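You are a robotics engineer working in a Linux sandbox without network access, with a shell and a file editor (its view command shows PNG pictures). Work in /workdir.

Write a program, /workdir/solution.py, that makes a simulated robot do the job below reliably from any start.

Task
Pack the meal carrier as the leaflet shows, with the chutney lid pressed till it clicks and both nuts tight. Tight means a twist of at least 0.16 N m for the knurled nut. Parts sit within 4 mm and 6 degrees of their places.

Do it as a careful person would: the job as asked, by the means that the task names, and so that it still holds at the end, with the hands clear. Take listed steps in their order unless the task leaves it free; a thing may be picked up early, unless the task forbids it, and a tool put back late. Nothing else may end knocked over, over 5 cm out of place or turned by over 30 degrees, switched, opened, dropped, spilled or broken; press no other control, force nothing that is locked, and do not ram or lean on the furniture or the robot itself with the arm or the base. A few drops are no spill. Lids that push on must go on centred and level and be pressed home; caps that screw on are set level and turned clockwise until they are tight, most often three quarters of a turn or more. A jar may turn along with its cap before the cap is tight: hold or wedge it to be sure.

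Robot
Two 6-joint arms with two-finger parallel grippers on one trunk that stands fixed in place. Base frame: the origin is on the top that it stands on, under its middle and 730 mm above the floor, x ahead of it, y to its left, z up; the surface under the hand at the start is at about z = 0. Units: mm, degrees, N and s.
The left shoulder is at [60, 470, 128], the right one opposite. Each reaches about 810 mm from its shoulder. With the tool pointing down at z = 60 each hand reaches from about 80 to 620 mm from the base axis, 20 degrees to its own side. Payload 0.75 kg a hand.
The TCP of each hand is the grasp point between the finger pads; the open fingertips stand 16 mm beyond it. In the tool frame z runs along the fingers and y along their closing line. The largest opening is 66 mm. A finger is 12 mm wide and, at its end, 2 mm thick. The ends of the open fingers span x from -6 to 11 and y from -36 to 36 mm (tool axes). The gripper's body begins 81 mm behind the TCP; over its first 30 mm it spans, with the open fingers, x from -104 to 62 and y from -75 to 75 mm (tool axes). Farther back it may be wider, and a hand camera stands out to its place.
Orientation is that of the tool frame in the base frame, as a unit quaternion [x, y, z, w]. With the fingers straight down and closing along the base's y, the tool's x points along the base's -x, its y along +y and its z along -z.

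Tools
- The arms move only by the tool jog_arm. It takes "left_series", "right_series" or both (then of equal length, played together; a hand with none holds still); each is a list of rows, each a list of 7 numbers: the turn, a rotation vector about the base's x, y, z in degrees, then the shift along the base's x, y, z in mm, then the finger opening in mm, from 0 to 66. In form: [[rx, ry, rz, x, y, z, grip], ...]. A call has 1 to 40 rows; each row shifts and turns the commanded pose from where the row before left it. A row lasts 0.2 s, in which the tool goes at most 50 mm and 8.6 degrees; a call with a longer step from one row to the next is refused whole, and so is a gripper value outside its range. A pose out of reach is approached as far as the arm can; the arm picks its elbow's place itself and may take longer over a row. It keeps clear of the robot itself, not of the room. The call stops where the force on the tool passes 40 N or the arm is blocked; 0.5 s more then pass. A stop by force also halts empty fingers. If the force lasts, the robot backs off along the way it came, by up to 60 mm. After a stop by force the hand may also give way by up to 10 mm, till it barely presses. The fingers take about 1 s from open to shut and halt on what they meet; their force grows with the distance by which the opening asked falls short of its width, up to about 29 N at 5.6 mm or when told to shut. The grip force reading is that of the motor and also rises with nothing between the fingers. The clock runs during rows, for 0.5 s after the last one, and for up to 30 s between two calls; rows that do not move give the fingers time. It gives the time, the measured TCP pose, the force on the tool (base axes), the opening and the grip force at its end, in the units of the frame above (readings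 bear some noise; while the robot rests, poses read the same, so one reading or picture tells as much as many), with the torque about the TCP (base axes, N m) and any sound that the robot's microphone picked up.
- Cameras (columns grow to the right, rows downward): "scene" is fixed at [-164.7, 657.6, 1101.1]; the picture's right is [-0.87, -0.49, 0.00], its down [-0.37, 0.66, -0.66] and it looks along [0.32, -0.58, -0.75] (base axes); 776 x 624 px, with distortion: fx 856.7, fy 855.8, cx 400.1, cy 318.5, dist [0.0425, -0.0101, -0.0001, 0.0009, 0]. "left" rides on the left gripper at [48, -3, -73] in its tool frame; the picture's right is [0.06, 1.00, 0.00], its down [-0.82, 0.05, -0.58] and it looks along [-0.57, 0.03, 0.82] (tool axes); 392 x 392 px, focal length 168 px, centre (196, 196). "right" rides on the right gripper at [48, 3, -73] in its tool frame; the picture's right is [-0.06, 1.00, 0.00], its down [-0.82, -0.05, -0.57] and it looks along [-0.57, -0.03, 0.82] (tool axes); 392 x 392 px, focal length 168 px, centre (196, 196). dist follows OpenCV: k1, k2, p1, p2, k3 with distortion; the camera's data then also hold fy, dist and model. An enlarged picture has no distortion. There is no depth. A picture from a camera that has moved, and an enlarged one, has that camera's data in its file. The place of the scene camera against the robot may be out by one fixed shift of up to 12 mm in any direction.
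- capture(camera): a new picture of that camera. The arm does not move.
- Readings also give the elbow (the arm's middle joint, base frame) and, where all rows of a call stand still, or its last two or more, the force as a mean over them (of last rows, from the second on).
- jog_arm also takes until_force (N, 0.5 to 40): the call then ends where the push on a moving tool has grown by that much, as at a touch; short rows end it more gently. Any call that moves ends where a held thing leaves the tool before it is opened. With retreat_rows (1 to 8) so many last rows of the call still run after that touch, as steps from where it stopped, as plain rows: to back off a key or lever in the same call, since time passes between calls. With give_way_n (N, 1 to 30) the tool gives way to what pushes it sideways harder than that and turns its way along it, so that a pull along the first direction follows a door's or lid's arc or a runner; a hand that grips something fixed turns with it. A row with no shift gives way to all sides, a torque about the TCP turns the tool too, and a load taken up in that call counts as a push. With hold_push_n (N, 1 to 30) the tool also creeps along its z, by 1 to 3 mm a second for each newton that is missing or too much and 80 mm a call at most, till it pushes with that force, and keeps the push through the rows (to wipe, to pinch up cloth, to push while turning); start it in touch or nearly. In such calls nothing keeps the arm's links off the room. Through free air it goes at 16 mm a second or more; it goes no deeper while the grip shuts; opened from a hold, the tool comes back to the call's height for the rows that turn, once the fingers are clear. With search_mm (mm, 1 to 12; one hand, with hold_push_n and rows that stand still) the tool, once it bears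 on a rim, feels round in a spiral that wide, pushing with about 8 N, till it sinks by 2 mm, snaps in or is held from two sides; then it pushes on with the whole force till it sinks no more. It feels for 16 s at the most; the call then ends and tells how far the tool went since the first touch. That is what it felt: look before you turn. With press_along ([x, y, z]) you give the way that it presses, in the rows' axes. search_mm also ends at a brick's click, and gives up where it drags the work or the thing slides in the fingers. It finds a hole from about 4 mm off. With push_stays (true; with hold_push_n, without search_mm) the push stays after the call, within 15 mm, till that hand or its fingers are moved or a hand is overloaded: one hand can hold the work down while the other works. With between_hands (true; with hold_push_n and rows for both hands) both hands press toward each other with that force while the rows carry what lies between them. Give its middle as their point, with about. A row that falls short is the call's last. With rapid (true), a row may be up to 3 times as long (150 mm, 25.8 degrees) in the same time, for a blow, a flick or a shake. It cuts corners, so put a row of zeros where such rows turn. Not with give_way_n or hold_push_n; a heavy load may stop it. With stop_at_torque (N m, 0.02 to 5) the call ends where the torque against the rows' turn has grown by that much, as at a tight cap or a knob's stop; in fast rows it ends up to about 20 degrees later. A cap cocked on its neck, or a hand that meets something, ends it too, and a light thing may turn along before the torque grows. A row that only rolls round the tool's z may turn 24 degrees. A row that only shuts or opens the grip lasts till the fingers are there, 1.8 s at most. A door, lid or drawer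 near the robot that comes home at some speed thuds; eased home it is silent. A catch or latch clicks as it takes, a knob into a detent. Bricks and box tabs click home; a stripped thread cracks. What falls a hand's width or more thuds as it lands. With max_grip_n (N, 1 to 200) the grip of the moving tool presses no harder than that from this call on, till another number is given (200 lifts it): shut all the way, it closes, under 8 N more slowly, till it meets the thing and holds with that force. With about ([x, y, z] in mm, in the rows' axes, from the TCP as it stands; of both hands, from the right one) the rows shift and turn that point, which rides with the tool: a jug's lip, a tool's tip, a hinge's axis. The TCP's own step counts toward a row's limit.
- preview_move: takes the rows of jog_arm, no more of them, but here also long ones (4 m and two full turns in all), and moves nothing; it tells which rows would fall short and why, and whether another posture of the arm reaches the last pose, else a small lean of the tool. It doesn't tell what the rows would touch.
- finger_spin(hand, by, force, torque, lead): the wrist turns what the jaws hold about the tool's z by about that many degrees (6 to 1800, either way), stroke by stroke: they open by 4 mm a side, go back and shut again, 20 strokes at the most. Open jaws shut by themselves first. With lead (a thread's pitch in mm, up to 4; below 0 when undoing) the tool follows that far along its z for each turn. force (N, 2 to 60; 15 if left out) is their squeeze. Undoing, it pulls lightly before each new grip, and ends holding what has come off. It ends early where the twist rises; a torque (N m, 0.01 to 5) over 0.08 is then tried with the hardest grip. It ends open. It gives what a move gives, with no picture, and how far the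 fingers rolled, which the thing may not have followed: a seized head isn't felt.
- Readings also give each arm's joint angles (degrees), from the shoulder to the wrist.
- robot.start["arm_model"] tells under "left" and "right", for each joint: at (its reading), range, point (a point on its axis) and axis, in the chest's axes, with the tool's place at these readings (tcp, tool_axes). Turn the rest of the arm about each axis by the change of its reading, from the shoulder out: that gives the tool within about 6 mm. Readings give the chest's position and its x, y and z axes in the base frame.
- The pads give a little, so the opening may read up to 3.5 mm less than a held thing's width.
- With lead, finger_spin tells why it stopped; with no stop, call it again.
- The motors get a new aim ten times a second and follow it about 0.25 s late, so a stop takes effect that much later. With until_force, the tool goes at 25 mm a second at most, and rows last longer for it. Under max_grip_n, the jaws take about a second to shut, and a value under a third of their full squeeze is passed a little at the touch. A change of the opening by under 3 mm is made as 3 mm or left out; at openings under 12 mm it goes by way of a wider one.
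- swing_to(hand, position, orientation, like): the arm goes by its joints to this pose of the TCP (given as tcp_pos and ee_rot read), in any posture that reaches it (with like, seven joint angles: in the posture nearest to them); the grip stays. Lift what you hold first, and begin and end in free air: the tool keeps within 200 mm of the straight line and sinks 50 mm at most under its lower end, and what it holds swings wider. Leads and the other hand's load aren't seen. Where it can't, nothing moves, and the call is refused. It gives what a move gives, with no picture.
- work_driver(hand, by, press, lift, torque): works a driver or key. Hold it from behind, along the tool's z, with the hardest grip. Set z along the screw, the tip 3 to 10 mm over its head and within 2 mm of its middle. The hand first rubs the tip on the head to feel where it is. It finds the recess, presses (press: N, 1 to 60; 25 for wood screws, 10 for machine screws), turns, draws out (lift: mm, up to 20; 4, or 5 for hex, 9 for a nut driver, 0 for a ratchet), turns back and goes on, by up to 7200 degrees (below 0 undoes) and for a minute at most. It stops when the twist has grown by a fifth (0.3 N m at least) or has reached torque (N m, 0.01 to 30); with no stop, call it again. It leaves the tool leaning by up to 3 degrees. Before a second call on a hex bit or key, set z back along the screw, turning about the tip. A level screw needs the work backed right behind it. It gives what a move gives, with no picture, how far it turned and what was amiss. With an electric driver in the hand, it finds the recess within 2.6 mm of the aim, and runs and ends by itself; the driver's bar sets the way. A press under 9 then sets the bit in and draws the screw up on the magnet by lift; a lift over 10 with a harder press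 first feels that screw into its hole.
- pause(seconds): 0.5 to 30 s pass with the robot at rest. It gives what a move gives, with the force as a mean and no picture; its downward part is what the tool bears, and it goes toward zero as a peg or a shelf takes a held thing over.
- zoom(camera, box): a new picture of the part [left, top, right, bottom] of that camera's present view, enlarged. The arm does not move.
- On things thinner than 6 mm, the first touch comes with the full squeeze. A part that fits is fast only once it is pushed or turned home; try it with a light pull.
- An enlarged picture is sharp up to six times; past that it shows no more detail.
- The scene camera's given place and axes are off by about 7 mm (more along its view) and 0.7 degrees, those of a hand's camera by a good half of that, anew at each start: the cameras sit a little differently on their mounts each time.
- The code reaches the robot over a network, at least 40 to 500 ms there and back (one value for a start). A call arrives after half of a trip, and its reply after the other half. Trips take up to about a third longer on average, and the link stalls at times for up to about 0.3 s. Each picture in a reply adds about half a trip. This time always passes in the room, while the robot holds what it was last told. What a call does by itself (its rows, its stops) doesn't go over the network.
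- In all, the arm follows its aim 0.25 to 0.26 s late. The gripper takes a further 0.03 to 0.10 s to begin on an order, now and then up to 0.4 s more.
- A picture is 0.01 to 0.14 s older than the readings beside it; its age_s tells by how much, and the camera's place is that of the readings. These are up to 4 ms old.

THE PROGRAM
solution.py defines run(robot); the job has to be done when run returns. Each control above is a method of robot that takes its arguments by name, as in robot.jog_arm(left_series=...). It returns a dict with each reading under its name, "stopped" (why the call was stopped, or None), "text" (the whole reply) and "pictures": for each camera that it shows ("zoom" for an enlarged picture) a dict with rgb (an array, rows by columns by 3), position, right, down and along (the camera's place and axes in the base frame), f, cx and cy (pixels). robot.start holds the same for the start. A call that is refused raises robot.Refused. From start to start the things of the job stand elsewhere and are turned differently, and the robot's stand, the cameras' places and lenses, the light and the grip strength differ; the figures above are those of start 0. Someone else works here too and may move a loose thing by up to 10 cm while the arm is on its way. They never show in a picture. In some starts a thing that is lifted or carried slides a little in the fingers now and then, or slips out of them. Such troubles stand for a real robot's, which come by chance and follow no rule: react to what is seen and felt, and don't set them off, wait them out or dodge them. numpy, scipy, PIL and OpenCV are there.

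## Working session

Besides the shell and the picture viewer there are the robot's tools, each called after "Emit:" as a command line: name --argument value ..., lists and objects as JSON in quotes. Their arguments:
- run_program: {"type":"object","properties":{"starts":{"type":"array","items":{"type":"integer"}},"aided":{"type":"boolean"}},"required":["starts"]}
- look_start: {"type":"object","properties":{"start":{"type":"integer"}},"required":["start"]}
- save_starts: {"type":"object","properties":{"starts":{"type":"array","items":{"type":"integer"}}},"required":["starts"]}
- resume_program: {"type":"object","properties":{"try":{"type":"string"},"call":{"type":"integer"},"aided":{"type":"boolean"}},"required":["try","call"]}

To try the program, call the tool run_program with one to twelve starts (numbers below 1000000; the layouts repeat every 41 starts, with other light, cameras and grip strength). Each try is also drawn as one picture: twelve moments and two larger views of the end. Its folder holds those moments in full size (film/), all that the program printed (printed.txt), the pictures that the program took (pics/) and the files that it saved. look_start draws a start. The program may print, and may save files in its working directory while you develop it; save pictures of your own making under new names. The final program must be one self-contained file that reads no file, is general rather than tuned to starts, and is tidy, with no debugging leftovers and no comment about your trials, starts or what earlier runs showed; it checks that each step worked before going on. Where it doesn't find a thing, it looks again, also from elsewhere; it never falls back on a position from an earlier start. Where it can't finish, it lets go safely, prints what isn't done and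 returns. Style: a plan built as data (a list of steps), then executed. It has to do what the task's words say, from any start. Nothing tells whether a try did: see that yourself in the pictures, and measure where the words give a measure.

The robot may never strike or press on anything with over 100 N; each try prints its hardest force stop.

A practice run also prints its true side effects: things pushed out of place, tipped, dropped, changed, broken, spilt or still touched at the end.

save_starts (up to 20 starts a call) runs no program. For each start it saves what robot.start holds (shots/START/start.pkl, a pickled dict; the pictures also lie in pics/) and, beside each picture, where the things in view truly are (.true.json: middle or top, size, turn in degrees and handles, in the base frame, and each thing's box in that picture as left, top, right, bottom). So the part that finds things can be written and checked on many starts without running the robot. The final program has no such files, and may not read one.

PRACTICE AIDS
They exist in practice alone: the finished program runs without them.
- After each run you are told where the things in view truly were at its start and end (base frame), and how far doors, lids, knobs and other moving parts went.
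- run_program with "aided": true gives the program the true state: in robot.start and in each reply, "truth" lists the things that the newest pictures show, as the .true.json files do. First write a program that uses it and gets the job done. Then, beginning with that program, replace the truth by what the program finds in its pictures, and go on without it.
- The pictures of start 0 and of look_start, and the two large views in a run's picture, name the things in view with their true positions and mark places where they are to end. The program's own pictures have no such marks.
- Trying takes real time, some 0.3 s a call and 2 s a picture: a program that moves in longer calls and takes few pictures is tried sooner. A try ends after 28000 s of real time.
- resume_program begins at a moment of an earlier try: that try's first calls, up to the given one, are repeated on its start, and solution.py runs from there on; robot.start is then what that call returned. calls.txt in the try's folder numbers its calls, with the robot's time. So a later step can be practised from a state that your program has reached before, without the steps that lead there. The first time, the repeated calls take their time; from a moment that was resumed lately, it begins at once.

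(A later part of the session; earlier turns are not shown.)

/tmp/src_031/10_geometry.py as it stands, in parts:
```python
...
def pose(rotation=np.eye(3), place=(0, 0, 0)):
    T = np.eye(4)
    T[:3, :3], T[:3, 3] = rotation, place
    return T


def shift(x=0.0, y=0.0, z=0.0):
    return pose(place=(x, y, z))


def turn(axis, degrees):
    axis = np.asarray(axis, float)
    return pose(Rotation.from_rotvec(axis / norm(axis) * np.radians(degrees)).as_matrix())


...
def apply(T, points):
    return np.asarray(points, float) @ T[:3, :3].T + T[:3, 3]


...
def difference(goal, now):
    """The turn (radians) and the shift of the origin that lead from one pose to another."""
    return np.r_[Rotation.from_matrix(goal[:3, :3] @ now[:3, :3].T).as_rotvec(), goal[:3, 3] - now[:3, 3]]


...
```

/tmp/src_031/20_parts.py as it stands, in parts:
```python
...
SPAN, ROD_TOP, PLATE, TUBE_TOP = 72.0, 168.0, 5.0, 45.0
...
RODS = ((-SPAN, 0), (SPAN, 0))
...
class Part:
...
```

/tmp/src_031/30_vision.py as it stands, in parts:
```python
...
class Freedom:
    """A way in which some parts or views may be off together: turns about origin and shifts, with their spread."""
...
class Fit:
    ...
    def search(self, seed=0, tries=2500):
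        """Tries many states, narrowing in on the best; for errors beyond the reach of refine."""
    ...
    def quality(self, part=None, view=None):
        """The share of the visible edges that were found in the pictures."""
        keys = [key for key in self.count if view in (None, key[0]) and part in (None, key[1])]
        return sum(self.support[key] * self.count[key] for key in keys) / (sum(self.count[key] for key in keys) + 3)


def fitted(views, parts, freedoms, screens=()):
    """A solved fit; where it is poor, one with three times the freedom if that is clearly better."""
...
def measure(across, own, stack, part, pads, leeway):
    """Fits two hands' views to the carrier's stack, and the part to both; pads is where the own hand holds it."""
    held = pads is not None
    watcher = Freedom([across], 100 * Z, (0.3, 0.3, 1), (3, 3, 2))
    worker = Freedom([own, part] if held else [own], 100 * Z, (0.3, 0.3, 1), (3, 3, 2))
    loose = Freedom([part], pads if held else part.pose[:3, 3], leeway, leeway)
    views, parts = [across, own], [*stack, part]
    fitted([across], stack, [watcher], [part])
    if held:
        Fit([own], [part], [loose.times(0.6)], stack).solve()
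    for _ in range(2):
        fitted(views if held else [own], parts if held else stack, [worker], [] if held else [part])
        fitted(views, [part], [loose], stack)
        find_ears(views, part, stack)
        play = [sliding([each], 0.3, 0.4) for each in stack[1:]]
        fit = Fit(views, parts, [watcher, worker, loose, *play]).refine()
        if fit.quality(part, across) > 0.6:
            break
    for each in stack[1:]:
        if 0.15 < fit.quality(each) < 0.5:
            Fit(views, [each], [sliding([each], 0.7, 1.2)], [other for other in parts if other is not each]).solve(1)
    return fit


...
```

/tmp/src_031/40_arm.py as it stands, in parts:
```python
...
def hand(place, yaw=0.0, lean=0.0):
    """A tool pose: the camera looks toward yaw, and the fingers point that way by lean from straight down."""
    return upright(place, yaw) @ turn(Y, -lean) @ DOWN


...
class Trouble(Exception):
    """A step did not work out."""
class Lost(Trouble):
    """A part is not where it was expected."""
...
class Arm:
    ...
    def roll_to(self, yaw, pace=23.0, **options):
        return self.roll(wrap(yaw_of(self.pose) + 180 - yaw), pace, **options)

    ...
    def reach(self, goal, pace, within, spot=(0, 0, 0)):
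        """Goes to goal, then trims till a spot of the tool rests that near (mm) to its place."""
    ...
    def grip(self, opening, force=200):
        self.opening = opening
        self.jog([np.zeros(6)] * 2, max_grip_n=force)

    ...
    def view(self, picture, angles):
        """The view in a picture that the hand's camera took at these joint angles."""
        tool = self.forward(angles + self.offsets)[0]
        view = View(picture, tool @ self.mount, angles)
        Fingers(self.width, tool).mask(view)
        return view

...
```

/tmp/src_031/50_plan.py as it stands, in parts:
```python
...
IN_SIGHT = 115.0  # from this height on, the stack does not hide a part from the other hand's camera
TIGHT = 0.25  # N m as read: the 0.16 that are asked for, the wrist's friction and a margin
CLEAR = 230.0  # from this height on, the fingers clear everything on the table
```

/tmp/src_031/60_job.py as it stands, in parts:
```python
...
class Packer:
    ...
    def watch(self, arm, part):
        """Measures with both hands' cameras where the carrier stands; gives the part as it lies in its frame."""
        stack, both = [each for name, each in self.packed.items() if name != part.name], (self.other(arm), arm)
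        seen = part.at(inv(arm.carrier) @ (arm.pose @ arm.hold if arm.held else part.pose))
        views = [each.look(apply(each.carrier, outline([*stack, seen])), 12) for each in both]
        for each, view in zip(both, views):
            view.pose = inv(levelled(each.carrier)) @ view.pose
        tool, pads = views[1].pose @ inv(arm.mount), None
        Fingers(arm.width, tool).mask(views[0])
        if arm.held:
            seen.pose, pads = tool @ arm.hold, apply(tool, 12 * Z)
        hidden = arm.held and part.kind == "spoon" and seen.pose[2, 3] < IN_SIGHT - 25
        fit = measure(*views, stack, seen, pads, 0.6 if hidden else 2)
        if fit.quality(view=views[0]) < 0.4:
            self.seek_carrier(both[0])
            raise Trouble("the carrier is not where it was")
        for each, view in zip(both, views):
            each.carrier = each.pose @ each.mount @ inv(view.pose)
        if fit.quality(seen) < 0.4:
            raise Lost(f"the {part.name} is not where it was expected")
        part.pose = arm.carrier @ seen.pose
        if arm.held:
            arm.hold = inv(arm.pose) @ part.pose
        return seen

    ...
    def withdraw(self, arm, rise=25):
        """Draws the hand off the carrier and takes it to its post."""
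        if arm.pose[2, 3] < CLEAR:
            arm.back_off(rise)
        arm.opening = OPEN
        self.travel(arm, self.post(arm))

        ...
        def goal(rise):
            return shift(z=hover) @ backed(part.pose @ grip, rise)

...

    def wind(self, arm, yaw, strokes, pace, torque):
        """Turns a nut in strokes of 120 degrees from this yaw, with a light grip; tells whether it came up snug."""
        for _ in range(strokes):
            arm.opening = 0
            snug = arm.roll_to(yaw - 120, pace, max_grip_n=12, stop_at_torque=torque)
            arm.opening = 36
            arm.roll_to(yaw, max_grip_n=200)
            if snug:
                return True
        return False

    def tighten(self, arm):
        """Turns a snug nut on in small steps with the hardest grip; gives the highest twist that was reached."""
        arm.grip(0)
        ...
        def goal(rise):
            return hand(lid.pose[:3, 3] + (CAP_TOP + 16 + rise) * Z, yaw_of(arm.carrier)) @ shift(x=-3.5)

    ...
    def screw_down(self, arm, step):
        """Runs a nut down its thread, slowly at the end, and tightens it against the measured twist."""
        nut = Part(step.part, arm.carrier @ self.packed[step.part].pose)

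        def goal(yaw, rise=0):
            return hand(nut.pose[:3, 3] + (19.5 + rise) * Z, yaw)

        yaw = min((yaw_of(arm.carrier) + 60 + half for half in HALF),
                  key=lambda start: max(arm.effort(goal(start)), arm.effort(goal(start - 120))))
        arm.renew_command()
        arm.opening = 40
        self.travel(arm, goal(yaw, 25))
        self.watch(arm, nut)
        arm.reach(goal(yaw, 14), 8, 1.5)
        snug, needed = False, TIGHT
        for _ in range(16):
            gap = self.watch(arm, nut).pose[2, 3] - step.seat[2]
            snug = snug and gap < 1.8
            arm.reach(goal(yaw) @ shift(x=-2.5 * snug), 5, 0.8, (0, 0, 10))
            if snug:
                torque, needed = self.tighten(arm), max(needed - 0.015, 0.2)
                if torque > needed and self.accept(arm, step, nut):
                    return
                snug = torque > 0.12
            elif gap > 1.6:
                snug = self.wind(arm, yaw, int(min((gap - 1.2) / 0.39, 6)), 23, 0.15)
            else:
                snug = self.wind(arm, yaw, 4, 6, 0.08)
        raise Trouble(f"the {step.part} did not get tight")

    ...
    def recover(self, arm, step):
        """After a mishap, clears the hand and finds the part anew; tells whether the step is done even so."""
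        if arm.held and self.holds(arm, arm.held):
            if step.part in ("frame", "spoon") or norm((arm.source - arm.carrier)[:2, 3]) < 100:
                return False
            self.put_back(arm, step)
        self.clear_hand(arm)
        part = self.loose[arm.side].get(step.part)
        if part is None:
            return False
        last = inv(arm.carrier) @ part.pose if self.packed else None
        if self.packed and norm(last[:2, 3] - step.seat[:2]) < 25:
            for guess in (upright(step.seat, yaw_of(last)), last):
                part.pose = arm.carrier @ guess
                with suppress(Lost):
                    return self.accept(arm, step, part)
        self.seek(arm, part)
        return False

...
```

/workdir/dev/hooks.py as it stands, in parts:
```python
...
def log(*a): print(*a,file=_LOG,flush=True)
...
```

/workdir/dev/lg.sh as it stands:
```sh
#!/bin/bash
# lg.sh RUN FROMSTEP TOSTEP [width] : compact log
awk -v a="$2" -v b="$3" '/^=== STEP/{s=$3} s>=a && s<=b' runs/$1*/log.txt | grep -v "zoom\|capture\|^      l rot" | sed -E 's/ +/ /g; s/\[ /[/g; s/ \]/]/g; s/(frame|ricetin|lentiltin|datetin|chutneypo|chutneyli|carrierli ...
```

```bash
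cd /workdir && python - <<'E'
import re
def sub(f,a,b):
    s=open(f).read();assert s.count(a)==1,(f,a,s.count(a));open(f,'w').write(s.replace(a,b))
V='src/30_vision.py';J='src/60_job.py'
sub(V,'''    held = pads is not None
    watcher = Freedom([across], 100 * Z, (0.3, 0.3, 1), (3, 3, 2))
    worker = Freedom([own, part] if held else [own], 100 * Z, (0.3, 0.3, 1), (3, 3, 2))
    loose = Freedom([part], pads if held else part.pose[:3, 3], leeway, leeway)
    views, parts = [across, own], [*stack, part]
    fitted([across], stack, [watcher], [part])
    if held:
''','''    held, before, rods = pads is not None, across.pose, np.c_[RODS, [ROD_TOP] * 2]
    watcher = Freedom([across], 100 * Z, (0.3, 0.3, 1), (3, 3, 2))
    worker = Freedom([own, part] if held else [own], 100 * Z, (0.3, 0.3, 1), (3, 3, 2))
    views, parts = [across, own], [*stack, part]
    fitted([across], stack, [watcher], [part])
    moved = across.pose @ inv(before)
    if norm(apply(moved, rods) - rods, axis=1).max() > 4:  # the carrier has been pushed, for both hands alike
        for body in worker.bodies:
            body.pose = moved @ body.pose
    loose = Freedom([part], apply(part.pose, pads if held else 0 * Z), leeway, leeway)
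    if held:
''')
sub(V,'''"""Fits two hands' views to the carrier's stack, and the part to both; pads is where the own hand holds it."""''',
 '''"""Fits two hands' views to the carrier's stack, and the part to both; pads is its spot in the own hand."""''')
sub(J,'''            seen.pose, pads = tool @ arm.hold, apply(tool, 12 * Z)
''','''            seen.pose, pads = tool @ arm.hold, apply(inv(arm.hold), 12 * Z)
''')
sub(J,'''            each.carrier = each.pose @ each.mount @ inv(view.pose)
        if fit.quality(seen) < 0.4:
''','''            each.carrier = each.pose @ each.mount @ inv(view.pose)
        if fit.quality(view=views[1]) < 0.35:
            arm.carrier = both[0].carrier
            raise Trouble(f"the {arm.side} hand's camera does not show the carrier as the other one does")
        if fit.quality(seen) < 0.4:
''')
sub(J,'''    def wind(self, arm, yaw, strokes, pace, torque):
        """Turns a nut in strokes of 120 degrees from this yaw, with a light grip; tells whether it came up snug."""
        for _ in range(strokes):
            arm.opening = 0
            snug = arm.roll_to(yaw - 120, pace, max_grip_n=12, stop_at_torque=torque)
            arm.opening = 36
            arm.roll_to(yaw, max_grip_n=200)
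            if snug:
                return True
        return False
''','''    def wind(self, arm, yaw, strokes, pace, torque):
        """Turns a nut in light strokes of 120 degrees while the hand keeps its place; tells whether it came up snug."""
        start = arm.pose
        for _ in range(strokes):
            arm.opening = 0
            snug = arm.roll_to(yaw - 120, pace, max_grip_n=12, stop_at_torque=torque)
            arm.opening = 36
            arm.roll_to(yaw, max_grip_n=200)
            strayed = difference(arm.pose, start)[3:]
            if snug or strayed[2] < -2 or norm(strayed) > 4.5:
                break
        return bool(snug)
''')
sub(J,'''            return hand(nut.pose[:3, 3] + (19.5 + rise) * Z, yaw)
''','''            return hand(nut.pose[:3, 3] + (21.5 + rise) * Z, yaw)
''')
sub(J,'''        for _ in range(16):
            gap = self.watch(arm, nut).pose[2, 3] - step.seat[2]
            snug = snug and gap < 1.8
            arm.reach(goal(yaw) @ shift(x=-2.5 * snug), 5, 0.8, (0, 0, 10))
''','''        for _ in range(20):
            self.packed[step.part] = self.watch(arm, nut)
            gap = self.packed[step.part].pose[2, 3] - step.seat[2]
            snug = snug and gap < 1.8
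            for _ in range(3):
                arm.reach(goal(yaw) @ shift(x=-2.5 * snug), 5, 0.8, (0, 0, 10))
                if abs(difference(goal(yaw), arm.pose)[5]) < 2.2:
                    break
''')
sub(J,'''        part = self.loose[arm.side].get(step.part)
        if part is None:
            return False
''','''        if step.part in self.packed:
            self.withdraw(arm)
            self.watch(arm, Part(step.part, arm.carrier @ self.packed[step.part].pose))
        part = self.loose[arm.side].get(step.part)
        if part is None:
            return False
''')
E
sed -n 1,111p src/20_parts.py | head -60; ./build.sh dev && OMP_NUM_THREADS=1 python dev/mock.py 2>&1 | tail -8
```

```text
# ---------------------------------------------------------------- the parts
# Each part has its origin under its middle and its x axis along the line of the two rods.

SPAN, ROD_TOP, PLATE, TUBE_TOP = 72.0, 168.0, 5.0, 45.0
TIN_RADIUS, TIN_HEIGHT, EAR = 52.5, 42.0, 30.0
CAP_TOP, TRAY_FLOOR = 14.1, 4.0
MIDDLE = (0, 0)
RODS = ((-SPAN, 0), (SPAN, 0))
TUBE = (0, -72.0)
BOWL = shift(z=105) @ turn(X, -90) @ np.diag([1, 22 / 15, 1, 1])


def ears(low, root):
    return [Prism((np.sign(rod[0]) * root, 0), 11, low, low + 3, b=rod, holes=[(rod, 4.45)]) for rod in RODS]


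def tin(filling):
    return [Prism(MIDDLE, TIN_RADIUS, 2.5, TIN_HEIGHT, bore=48.9), *ears(EAR, 60.6),
            Prism(MIDDLE, 50, 0, filling, drawn=False)]


SHAPES = {
    "frame": [Prism(MIDDLE, 55.8, 0, PLATE), Prism(RODS[0], 11, 0, PLATE, b=RODS[1]),
              Prism(MIDDLE, 11, 0, PLATE, b=(0, -83), square=True), Prism(TUBE, 8.5, PLATE, TUBE_TOP, bore=6.6),
              *[Prism(rod, 3, PLATE, ROD_TOP - 0.5, rims=(0, 1)) for rod in RODS]],
    "rice tin": tin(25),
    "lentil tin": tin(25),
    "date tin": tin(3) + [Prism(MIDDLE, 22.5, 3, 14.5, bore=19.5, rims=(0, 1))],
    "chutney pot": [Prism(MIDDLE, 18.5, 2.3, 26, bore=15.85), Prism(MIDDLE, 17, 0, 19, drawn=False)],
    "chutney lid": [Prism(MIDDLE, 18, 5, CAP_TOP), Prism(MIDDLE, 13.8, 0, 5, rims=(1, 0), drawn=False)],
    "carrier lid": [Prism(MIDDLE, 51.9, 0, 3), Prism(MIDDLE, 22, 3, 14.9), *ears(0, 45)],
    "handle": [Prism(RODS[0], 11, 0, 5, b=RODS[1], holes=[(rod, 4.5) for rod in RODS]),
               Prism(MIDDLE, 6.9, -24, 24, place=shift(z=40) @ turn(Y, 90)),
               *[Prism((x, 0), 2.9, 5, 32, rims=(0, 0)) for x in (-31.2, 31.2)]],
    "nut": [Prism(MIDDLE, 13.65, 4, 15, bore=3.25), Prism(MIDDLE, 8, 0, 4, bore=3.25, rims=(1, 0), drawn=False)],
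    "spoon": [Prism(MIDDLE, 4, 3, 84, rims=(1, 0)), Prism(MIDDLE, 15, -2.7, -1.4, place=BOWL),
              Prism(MIDDLE, 8.4, 2.4, 2.6, rims=(0, 1), place=BOWL)],
    "spoon stand": [Prism(MIDDLE, 9, 0, 30, bore=4.8)],
    "tray": [*[Prism((-145, y), 1.8, TRAY_FLOOR, 12, b=(145, y), rims=(0, 1)) for y in (-138.2, 138.2)],
             *[Prism((x, -130), 1.8, TRAY_FLOOR, 12, b=(x, 130), rims=(0, 1)) for x in (-153.2, 153.2)]],
}


class Fall(NamedTuple):
    """A way in which a part may lie after it has slipped from the fingers."""
    kind: str
    pose: np.ndarray  # over the spot where it lies
    roll: float  # how far to turn it back, so that it settles nearer to upright when it is let go


FALLS = {
    "lying handle": Fall("handle", shift(0, 39.7, 11.5) @ turn(X, 96.5), 68),
    "lying spoon": Fall("spoon", shift(0, 64, 4) @ turn(X, 90) @ turn(Z, 180), 0),
    "nut on edge": Fall("nut", shift(0, 9.5, 13.6) @ turn(X, 90), 65),
    "upturned nut": Fall("nut", shift(z=15) @ turn(X, 180), 80),
    "chutney lid on edge": Fall("chutney lid", shift(0, 9.5, 18) @ turn(X, 90), 65),
    "upturned chutney lid": Fall("chutney lid", shift(z=CAP_TOP) @ turn(X, 180), 80),
}


put on chutney lid: the chutney lid does not sit in its place
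put on chutney lid: the chutney lid does not sit in its place
The meal carrier is packed.
calls 334 time 580
rice tin [-0.  -0.1  5. ]; date tin [ 0.1  0.  89. ]; chutney pot [-0.1  0.  93. ]; chutney lid [ -0.5  -1.5 115. ]; spoon [  0. -72.   5.]; lentil tin [ 0. -0. 47.]; carrier lid [-1.00e-01  0.00e+00  1.31e+02]; handle [ 1.00e-01 -1.00e-01  1.47e+02]; first nut [-72.    0.  152.2]; second nut [ 72.    0.  152.2]; frame [ 0. -0.  0.]; 
joint extremes [  27.  -33.   37.  -20.   29. -110.] [ 74.  36. 129.  28. 108. 128.] [  14.  -46.   46.  -17.   48. -111.] [ 78.  40. 136.  33. 104. 138.] max step [np.float64(10.0), 'left', 0, array([ 54.,  23.,  56.,  -0., 101.,  53.])]
```

```bash
cd /workdir && python - <<'E'
def sub(f,a,b):
    s=open(f).read();assert s.count(a)==1,(f,a,s.count(a));open(f,'w').write(s.replace(a,b))
J='src/60_job.py'
sub(J,'''            self.packed[step.part] = self.watch(arm, nut)
            gap = self.packed[step.part].pose[2, 3] - step.seat[2]
            snug = snug and gap < 1.8
''','''            seen = self.watch(arm, nut)
            *aside, gap = seen.pose[:3, 3] - step.seat
            if norm(aside) > 3 or not -2 < gap < 10:
                raise Lost(f"the {step.part} is not on its thread")
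            self.packed[step.part], snug = seen, snug and gap < 1.8
''')
E
python dev/resume.py 031_start104:12
cat > /tmp/inj1.py <<'E'

# ======== fault injection (development only)
_wind=Packer.wind;_N=[0]
def _inj(self,arm,yaw,strokes,pace,torque):
    _N[0]+=1
    if _N[0]==2:
        log('INJECT drag')
        arm.grip(0,12);arm.go(shift(x=12,y=-16)@arm.pose,pace=5);arm.grip(36);return False
    if _N[0]==4:
        log('INJECT low')
        arm.go(shift(z=-9)@arm.pose,pace=5)
    if _N[0]==9:
        log('INJECT wrong carrier');arm.carrier=shift(x=14,y=12)@arm.carrier@turn(Z,9);return False
    return _wind(self,arm,yaw,strokes,pace,torque)
Packer.wind=_inj
E
./build.sh dev /tmp/resume.py /tmp/inj1.py;  OMP_NUM_THREADS=1 timeout 300 python -c "
import numpy"
```

```text
/workdir/runs/031_start104 call 362 688.0
```

Emit:
resume_program --try "031_start104" --call 362 --aided true

```text
start 104: the program ran to its end; ended at 1216 s after 286 calls; force stops 0; side effects: none; picture: runs/033_start104/film.png
truly, at the start (base frame, mm): meal carrier frame middle [357.0, -62.0, 84.0], turned -98.0 degrees; rice meal tin middle [241.0, 246.0, 25.0], turned -92.0 degrees; lentil meal tin middle [241.0, -356.0, 25.0], turned -91.0 degrees; date meal tin middle [391.0, 239.0, 25.0], turned -92.0 degrees; chutney pot middle [305.0, 108.0, 17.0], turned -92.0 degrees; meal carrier lid middle [375.0, -359.0, 12.0], turned -91.0 degrees; carrying handle middle [470.0, -346.0, 28.0], turned -91.0 degrees; carrier spoon middle [410.0, 98.0, 67.0], turned -92.0 degrees; chutney lid middle [205.0, 112.0, 12.0], turned -92.0 degrees; knurled nut middle [248.0, -222.0, 12.0], turned -91.0 degrees; knurled nut middle [348.0, -223.0, 12.0], turned -91.0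 degrees; meal tin tray middle [314.0, 207.0, 17.0], turned -92.0 degrees; carrier parts tray middle [336.0, -323.0, 6.0], turned -91.0 degrees; meal carrier leaflet middle [624.0, -56.0, 133.0], turned -87.0 degrees
truly, at the end (base frame, mm): meal carrier frame middle [235.0, -34.0, 84.0], turned 174.0 degrees; rice meal tin middle [233.0, -46.0, 26.0], turned -6.0 degrees; lentil meal tin middle [233.0, -47.0, 68.0], turned 174.0 degrees; date meal tin middle [233.0, -48.0, 110.0], turned -6.0 degrees; meal carrier lid middle [233.0, -47.0, 139.0], turned -7.0 degrees; carrying handle middle [234.0, -46.0, 171.0], turned 174.0 degrees; carrier spoon middle [240.0, 25.0, 68.0], turned 174.0 degrees; knurled nut middle [305.0, -55.0, 160.0], turned -148.0 degrees; knurled nut middle [162.0, -40.0, 160.0], turned -149.0 degrees; meal tin tray middle [314.0, 207.0, 17.0], turned -92.0 degrees; carrier parts tray middle [336.0, -323.0, 6.0], turned -91.0 degrees
The meal carrier is packed.
calls 648 pics 66 cpu 40
```

```bash
cd /workdir && dev/lg.sh 033_start104 12 14 150 | grep -v "^ #" | sed -E 's/\|.*//' | head -120; grep -A3 "INJECT" runs/033_start104/log.txt | cut -c1-200 | head -30; grep "^      l rot" runs/033_start104/log.txt | head -12
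```

```text
=== STEP 12 screw down first nut from call 362 cpu 1 wall 837 rss 95
watch first nut [-72.1 0.6 158.8] tilt [0. 0.] yaw 179.9 
 truth [-71.8 -0.3 159.] tilt 0 yaw 30.0
reach 0 calls within 1.5 miss [0.1 0.8 -0.7 -1.1] lean 1.4
watch first nut [-72.1 0.6 158.8] tilt [0.1 -0.1] yaw 179.9 
 truth [-71.8 -0.3 159.] tilt 0 yaw 30.0
reach 5 calls within 0.8 miss [0. -0.1 0.5 -0.7] lean 0.4
watch first nut [-72.1 0.5 157.9] tilt [0.1 0.1] yaw 179.9 
 truth [-72.8 0.7 158.] tilt 0 yaw 33.0
reach 1 calls within 0.8 miss [-0.5 0.4 0.4 1.] lean 1.1
INJECT drag
watch first nut [-72.3 0.6 157.9] tilt [0.6 0.] yaw 179.9 
 truth [-71.5 0.2 158.] tilt 0 yaw 40.0
reach 3 calls within 0.8 miss [0.4 -3.5 3. 0.2] lean 0.6
watch first nut [-72.1 0.2 156.8] tilt [0.1 0.2] yaw 179.9 
 truth [-71.8 -0. 157.] tilt 0 yaw 14.0
reach 2 calls within 0.8 miss [-0.3 0.2 -0.3 -2.] lean 1.6
INJECT low
watch first nut [-72.3 0.1 154.8] tilt [0.4 0.4] yaw 179.9 
 truth [-71.9 1. 155.] tilt 0 yaw 26.0
reach 2 calls within 0.8 miss [-0.3 0.1 0.2 0.7] lean 1.3
watch first nut [-72. 0.1 153.5] tilt [-0.1 0.2] yaw 179.9 
 truth [-71.9 1. 153.] tilt 0 yaw -92.0
reach 1 calls within 0.8 miss [-0.2 -0.2 -0.1 0.9] lean 1.4
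watch first nut [-72.2 0.3 152.8] tilt [0. 0.1] yaw 180.0 
 truth [-72.8 -0.1 153.] tilt 0 yaw 47.0
reach 5 calls within 0.8 miss [-0.1 0.3 -0.2 2.9] lean 0.4
reach 6 calls within 0.8 miss [0.1 0.3 0. 4.] lean 0.5
reach 3 calls within 0.8 miss [0.3 -0.2 0.5 1.9] lean 0.5
torque 0.123 yaw -120.7 w 26.5
torque 0.160 yaw -123.5 w 26.5
torque 0.177 yaw -126.2 w 26.5
torque 0.217 yaw -128.8 w 26.5
torque 0.247 yaw -131.6 w 26.5
torque 0.253 yaw -134.6 w 26.5
watch first nut [-72.3 0.2 152.8] tilt [0. 0.1] yaw 179.9 
 truth [-73. -1.4 153.] tilt 0 yaw 39.0
=== STEP 13 put on second nut from call 478 cpu 12 wall 1235 rss 160
grip nut [346.9 -219.9 24.] tilt [0. 0.] yaw -120.1 crowding 0.00 effort 0.68
locate second nut True r:secondnut.88/171 rot [0. 0. -0.1] mm [-0.5 -0. 0.6] at [346.4 -219.9 4.6] tilt [0. 0.] yaw 59.8
reach 2 calls within 2 miss [0. -0.2 0.3 0.2] lean 0.7
locate second nut True r:secondnut.79/297 rot [0. 0. 0.] mm [0.1 0.2 -0.2] at [346.5 -219.7 4.4] tilt [0. 0.] yaw 59.8
reach 2 calls within 1.2 miss [-0.2 -0. 0.3 0.2] lean 0.4
locate second nut True r:secondnut.76/323 rot [0. 0. -0.3] mm [0.2 0.1 -0.1] at [346.7 -219.6 4.4] tilt [0. 0.] yaw 59.5
reach 0 calls within 1.2 miss [-0.7 0.2 0.4 0.1] lean 0.4
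watch second nut [69.9 -1.8 178.3] tilt [1. -2.6] yaw -179.9 
 truth [69.1 -2.1 178.] tilt 3 yaw 31.0
reach 5 calls within 0.42 miss [0.1 0.1 0.4 3.2] lean 0.7
watch second nut [72.1 0.6 170.2] tilt [0. -0.5] yaw 180.0 
 truth [71.8 0.3 170.] tilt 1 yaw 30.0
watch second nut [72.3 1.1 161.] tilt [0.1 -0.6] yaw -180.0 
 truth [71.8 0.3 161.] tilt 1 yaw 30.0
reach 1 calls within 0.8 miss [0.1 -0.5 0.4 -0.4] lean 0.6
watch second nut [72. 0.5 158.8] tilt [0.2 -0.3] yaw 180.0 
 truth [72.1 -1. 159.] tilt 0 yaw 29.0
watch second nut [72.1 0.4 158.9] tilt [-0.2 -0.] yaw 180.0 
 truth [72.1 -1. 159.] tilt 0 yaw 29.0
=== STEP 14 screw down second nut from call 511 cpu 20 wall 1337 rss 160
watch second nut [72.1 0.5 158.9] tilt [0.2 -0.2] yaw 180.0 
 truth [72.1 -1. 159.] tilt 0 yaw 29.0
reach 1 calls within 1.5 miss [0.1 -0.6 0.3 1.1] lean 1.8
watch second nut [72. 0.5 158.9] tilt [0.3 -0.3] yaw 180.0 
 truth [72.1 -1. 159.] tilt 0 yaw 29.0
reach 2 calls within 0.8 miss [-0.1 0. -0.4 1.8] lean 0.1
watch second nut [72.2 0.4 157.] tilt [-0.2 0.] yaw 179.9 
 truth [72. -0. 157.] tilt 0 yaw 40.0
reach 3 calls within 0.8 miss [-0.1 0.1 -0.7 0.2] lean 0.1
watch second nut [72.3 0.3 155.] tilt [-0.7 0.2] yaw 179.9 
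 truth [72.1 -1. 155.] tilt 0 yaw 49.0
reach 1 calls within 0.8 miss [-0.5 0.2 -0.4 -1.8] lean 0.3
INJECT wrong carrier
watch second nut [72.2 0.3 155.] tilt [-0.5 0.1] yaw 170.5 
 truth [72.1 -1. 155.] tilt 0 yaw 49.0
reach 0 calls within 0.8 miss [-0.5 0.3 -0.4 -1.8] lean 0.3
watch second nut [72.3 0.4 153.7] tilt [-0.5 -0.2] yaw 170.5 
 truth [73. -0.6 154.] tilt 0 yaw -66.00000000000001
reach 3 calls within 0.8 miss [0.1 -0.2 -0.3 1.6] lean 0.8
watch second nut [72.1 0.6 153.4] tilt [0.2 -0.5] yaw 170.5 
 truth [72. -0. 153.] tilt 0 yaw 174.0
reach 1 calls within 0.8 miss [-0.4 -0.2 0. 0.5] lean 1.2
watch second nut [72.3 0.5 153.] tilt [-0.3 -0.1] yaw 170.5 
 truth [72. -0. 153.] tilt 0 yaw 49.0
reach 2 calls within 0.8 miss [-0.5 0.1 0. 1.4] lean 0.6
torque 0.157 yaw -127.4 w 26.5
torque 0.180 yaw -130.4 w 26.5
torque 0.240 yaw -133.1 w 26.7
torque 0.243 yaw -136.0 w 26.7
torque 0.287 yaw -138.9 w 26.7
watch second nut [72.2 0.2 152.8] tilt [-0.2 0.3] yaw 170.5 
 truth [72. -0. 153.] tilt 0 yaw 37.0
INJECT drag
 #383 t=727 jog r 2 {'max_grip_n': 12} [300.5, -41.0, 179.5] F [-1.9, -3.4, 0.9] w 27.4 10.5   [-0.01, 0.02, 0.01]
 #384 t=730 jog r 9  [304.7, -50.5, 179.3] F [-0.1, 4.1, 0.2] w 27.4 10.4   
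 #385 t=732 jog r 2 {'max_grip_n': 200} [304.4, -50.5, 179.4] F [-1.6, -2.8, -2.1] w 36.3 0.0   [0.08, -0.08, -0.03]
--
INJECT low
 #407 t=778 jog r 5  [308.3, -52.8, 170.0] F [1.1, 1.0, 0.4] w 36.3 0.0   
 #408 t=781 jog r 7 {'max_grip_n': 12, 'stop_at_torque': 0.15} [307.8, -52.1, 170.2] F [2.3, 3.3, 0.2] w 26.7 10.3   [-0.13, 0.0, -0.01]
 #409 t=784 jog r 7 {'max_grip_n': 200} [308.1, -53.2, 171.1] F [-2.0, -2.8, -2.5] w 36.6 0.0   [0.09, -0.09, 0.01]
--
INJECT wrong carrier
 #553 zoom left [101, 8, 271, 178] 
 #554 zoom right [39, 106, 228, 295] 
watch second nut [ 72.2   0.3 155. ] tilt [-0.5  0.1] yaw 170.5 | l:frame=0.82/388 l:ricetin=0.87/206 l:lentiltin=0.91/248 l:datetin=0.88/228 l:carrierli=0.84/287 l:handle=0.96/333 l:firstnut=0.91/70 
      l rot [ 0. -0. -0.] mm [0.  0.1 0. ] r rot [ 0.2  0.3 -0.1] mm [-0.1 -0.5  0.2] 
      l rot [ 0.  0. -0.] mm [ 0.  0. -0.] r rot [-0.  0. -0.] mm [ 0.   0.  -0.1] 
      l rot [-0.  -0.  -0.5] mm [ 0.2 -0.8  0. ] r rot [-0.2 -0.1 -0.9] mm [ 0.2 -1.1  0.2] 
      l rot [ 0.1 -0.  -5.4] mm [ 4.2 -2.7 -0. ] r rot [ 0.2  0.  -5.1] mm [ 4.4 -1.9 -0.4] 
      l rot [ 0.1 -0.  -1. ] mm [ 2.9 -1.6  0.2] r rot [ 0.   0.  -1.2] mm [ 3.  -1.6  0.2] 
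      l rot [ 0.   0.  -0.4] mm [ 0.2 -0.5 -0. ] r rot [ 0.1 -0.2 -0.5] mm [ 1.  -0.2 -0.6] 
      l rot [ 0.  -0.  -0.1] mm [ 0.  -0.2 -0. ] r rot [-0.1  0.2  0.1] mm [-0.9 -0.7  0.4] 
      l rot [-0.  0. -0.] mm [ 0.2 -0.2 -0. ] r rot [ 0.  -0.  -0.2] mm [0.2 0.2 0.1] 
      l rot [-0. -0. -0.] mm [-0.1 -0.1  0. ] r rot [-0.1 -0.3  0.3] mm [-0.1  0.1 -0.2] 
      l rot [-0.  0. -0.] mm [0.  0.2 0.1] r rot [ 0.3  0.2 -0. ] mm [ 0.3  0.2 -0. ] slip rot [-0.2  0.1 -0. ] mm [ 0.3 -0.2 -0. ]
      l rot [-0. -0.  0.] mm [-0.   0.  -0.1] r rot [-0.  -0.  -0.1] mm [0.1 0.1 0.1] slip rot [ 0.2  0.  -0. ] mm [-0.   0.1  0.1]
      l rot [-0.  0. -0.] mm [ 0.  0. -0.] r rot [-0.1  0.1  0.1] mm [-0.1  0.2  0.1] slip rot [-0.1 -0.1 -0. ] mm [ 0.  -0.  -0.1]
```

```bash
cd /workdir && cat > /tmp/st3.py <<'E'
import re,glob,numpy as np
np.set_printoptions(precision=2,suppress=True,linewidth=200)
out=[]
for f in sorted(glob.glob('runs/02[679]_*/log.txt')+glob.glob('runs/031_*/log.txt')):
    D={12:dict(f=[],s=[],b=[],t=[]),14:dict(f=[],s=[],b=[],t=[])};step=0
    for l in open(f):
        if l.startswith('=== STEP'): step=int(l.split()[2])
        if step not in D: continue
        m=re.search(r'\[([^\]]*)\]\s*$',l)
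        if 'STOP' in l: continue
        if "stop_at_torque': 0.15" in l: D[step]['f'].append(eval(m[1])[2])
        elif "stop_at_torque': 0.08" in l: D[step]['s'].append(eval(m[1])[2])
        elif "jog r 7 {'max_grip_n': 200}" in l: D[step]['b'].append(eval(m[1])[2])
        elif l.startswith('torque'): D[step]['t'].append(float(l.split()[1]))
    for k,d in D.items():
        if d['t']: out.append((np.mean(d['f']),np.mean(d['b']),max(d['t']),f[5:17],k,np.array(d['s']),np.array(d['t'])))
for o in sorted(out,key=lambda o:o[2]-o[0])[:14]: print('fwd %.3f back %.3f max %.3f'%o[:3],*o[3:])
A=np.array([o[:3] for o in out]);print(np.percentile(A,[0,5,50,95,100],axis=0),np.percentile(A[:,2]-A[:,0],[0,5,50,95,100]))
E
python /tmp/st3.py
```

```text
fwd 0.042 back -0.004 max 0.253 031_start102 14 [0.04 0.1 ] [0.18 0.21 0.23 0.25]
fwd 0.047 back 0.010 max 0.263 026_start46/ 14 [0.01] [0.16 0.16 0.2  0.25 0.26]
fwd 0.036 back -0.001 max 0.253 031_start64/ 14 [0.03 0.06] [0.12 0.17 0.17 0.2  0.17 0.21 0.25]
fwd 0.036 back -0.006 max 0.257 027_start82/ 14 [0.06 0.06] [0.18 0.21 0.24 0.26]
fwd 0.031 back 0.001 max 0.253 031_start106 14 [] [0.13 0.16 0.17 0.19 0.19 0.25]
fwd 0.035 back -0.003 max 0.257 027_start59/ 14 [0.07] [0.1  0.13 0.14 0.16 0.21 0.22 0.2  0.13 0.26]
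fwd 0.038 back 0.006 max 0.260 031_start47/ 14 [] [0.13 0.19 0.21 0.24 0.26]
fwd 0.037 back 0.004 max 0.260 026_start58/ 14 [] [0.15 0.19 0.21 0.21 0.25 0.26]
fwd 0.029 back 0.002 max 0.253 029_start65/ 12 [0.03] [0.16 0.19 0.21 0.25]
fwd 0.029 back -0.002 max 0.253 031_start47/ 12 [0.04 0.1 ] [0.22 0.2  0.25]
fwd 0.029 back -0.008 max 0.253 026_start41/ 12 [0.02 0.01] [0.16 0.19 0.2  0.25]
fwd 0.028 back 0.004 max 0.253 027_start89/ 14 [] [0.13 0.19 0.25 0.25 0.25]
fwd 0.028 back 0.001 max 0.253 026_start57/ 14 [0.03] [0.16 0.19 0.22 0.25]
fwd 0.035 back 0.006 max 0.260 027_start87/ 12 [] [0.14 0.18 0.19 0.22 0.26]
[[ 0.02 -0.01  0.25]
 [ 0.02 -0.01  0.25]
 [ 0.03  0.    0.27]
 [ 0.04  0.01  0.3 ]
 [ 0.05  0.01  0.31]] [0.21 0.22 0.24 0.27 0.28]
```

```bash
cd /workdir && sed -i 's/^TIGHT = 0.25 /TIGHT = 0.27 /' src/50_plan.py && ./build.sh dev && OMP_NUM_THREADS=1 python dev/mock.py 2>&1 | tail -4 | cut -c1-200; rm -rf /tmp/src_034; cp -r src /tmp/src_034
```

```text
The meal carrier is packed.
calls 340 time 583
rice tin [-0.  -0.1  5. ]; date tin [ 0.1  0.  89. ]; chutney pot [-0.1  0.  93. ]; chutney lid [ -0.5  -1.5 115. ]; spoon [  0. -72.   5.]; lentil tin [ 0. -0. 47.]; carrier lid [-1.00e-01  0.00e+00 
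joint extremes [  27.  -33.   37.  -20.   29. -110.] [ 74.  36. 129.  28. 108. 128.] [  14.  -46.   46.  -17.   48. -111.] [ 78.  40. 136.  33. 104. 138.] max step [np.float64(10.0), 'left', 0, array(
```

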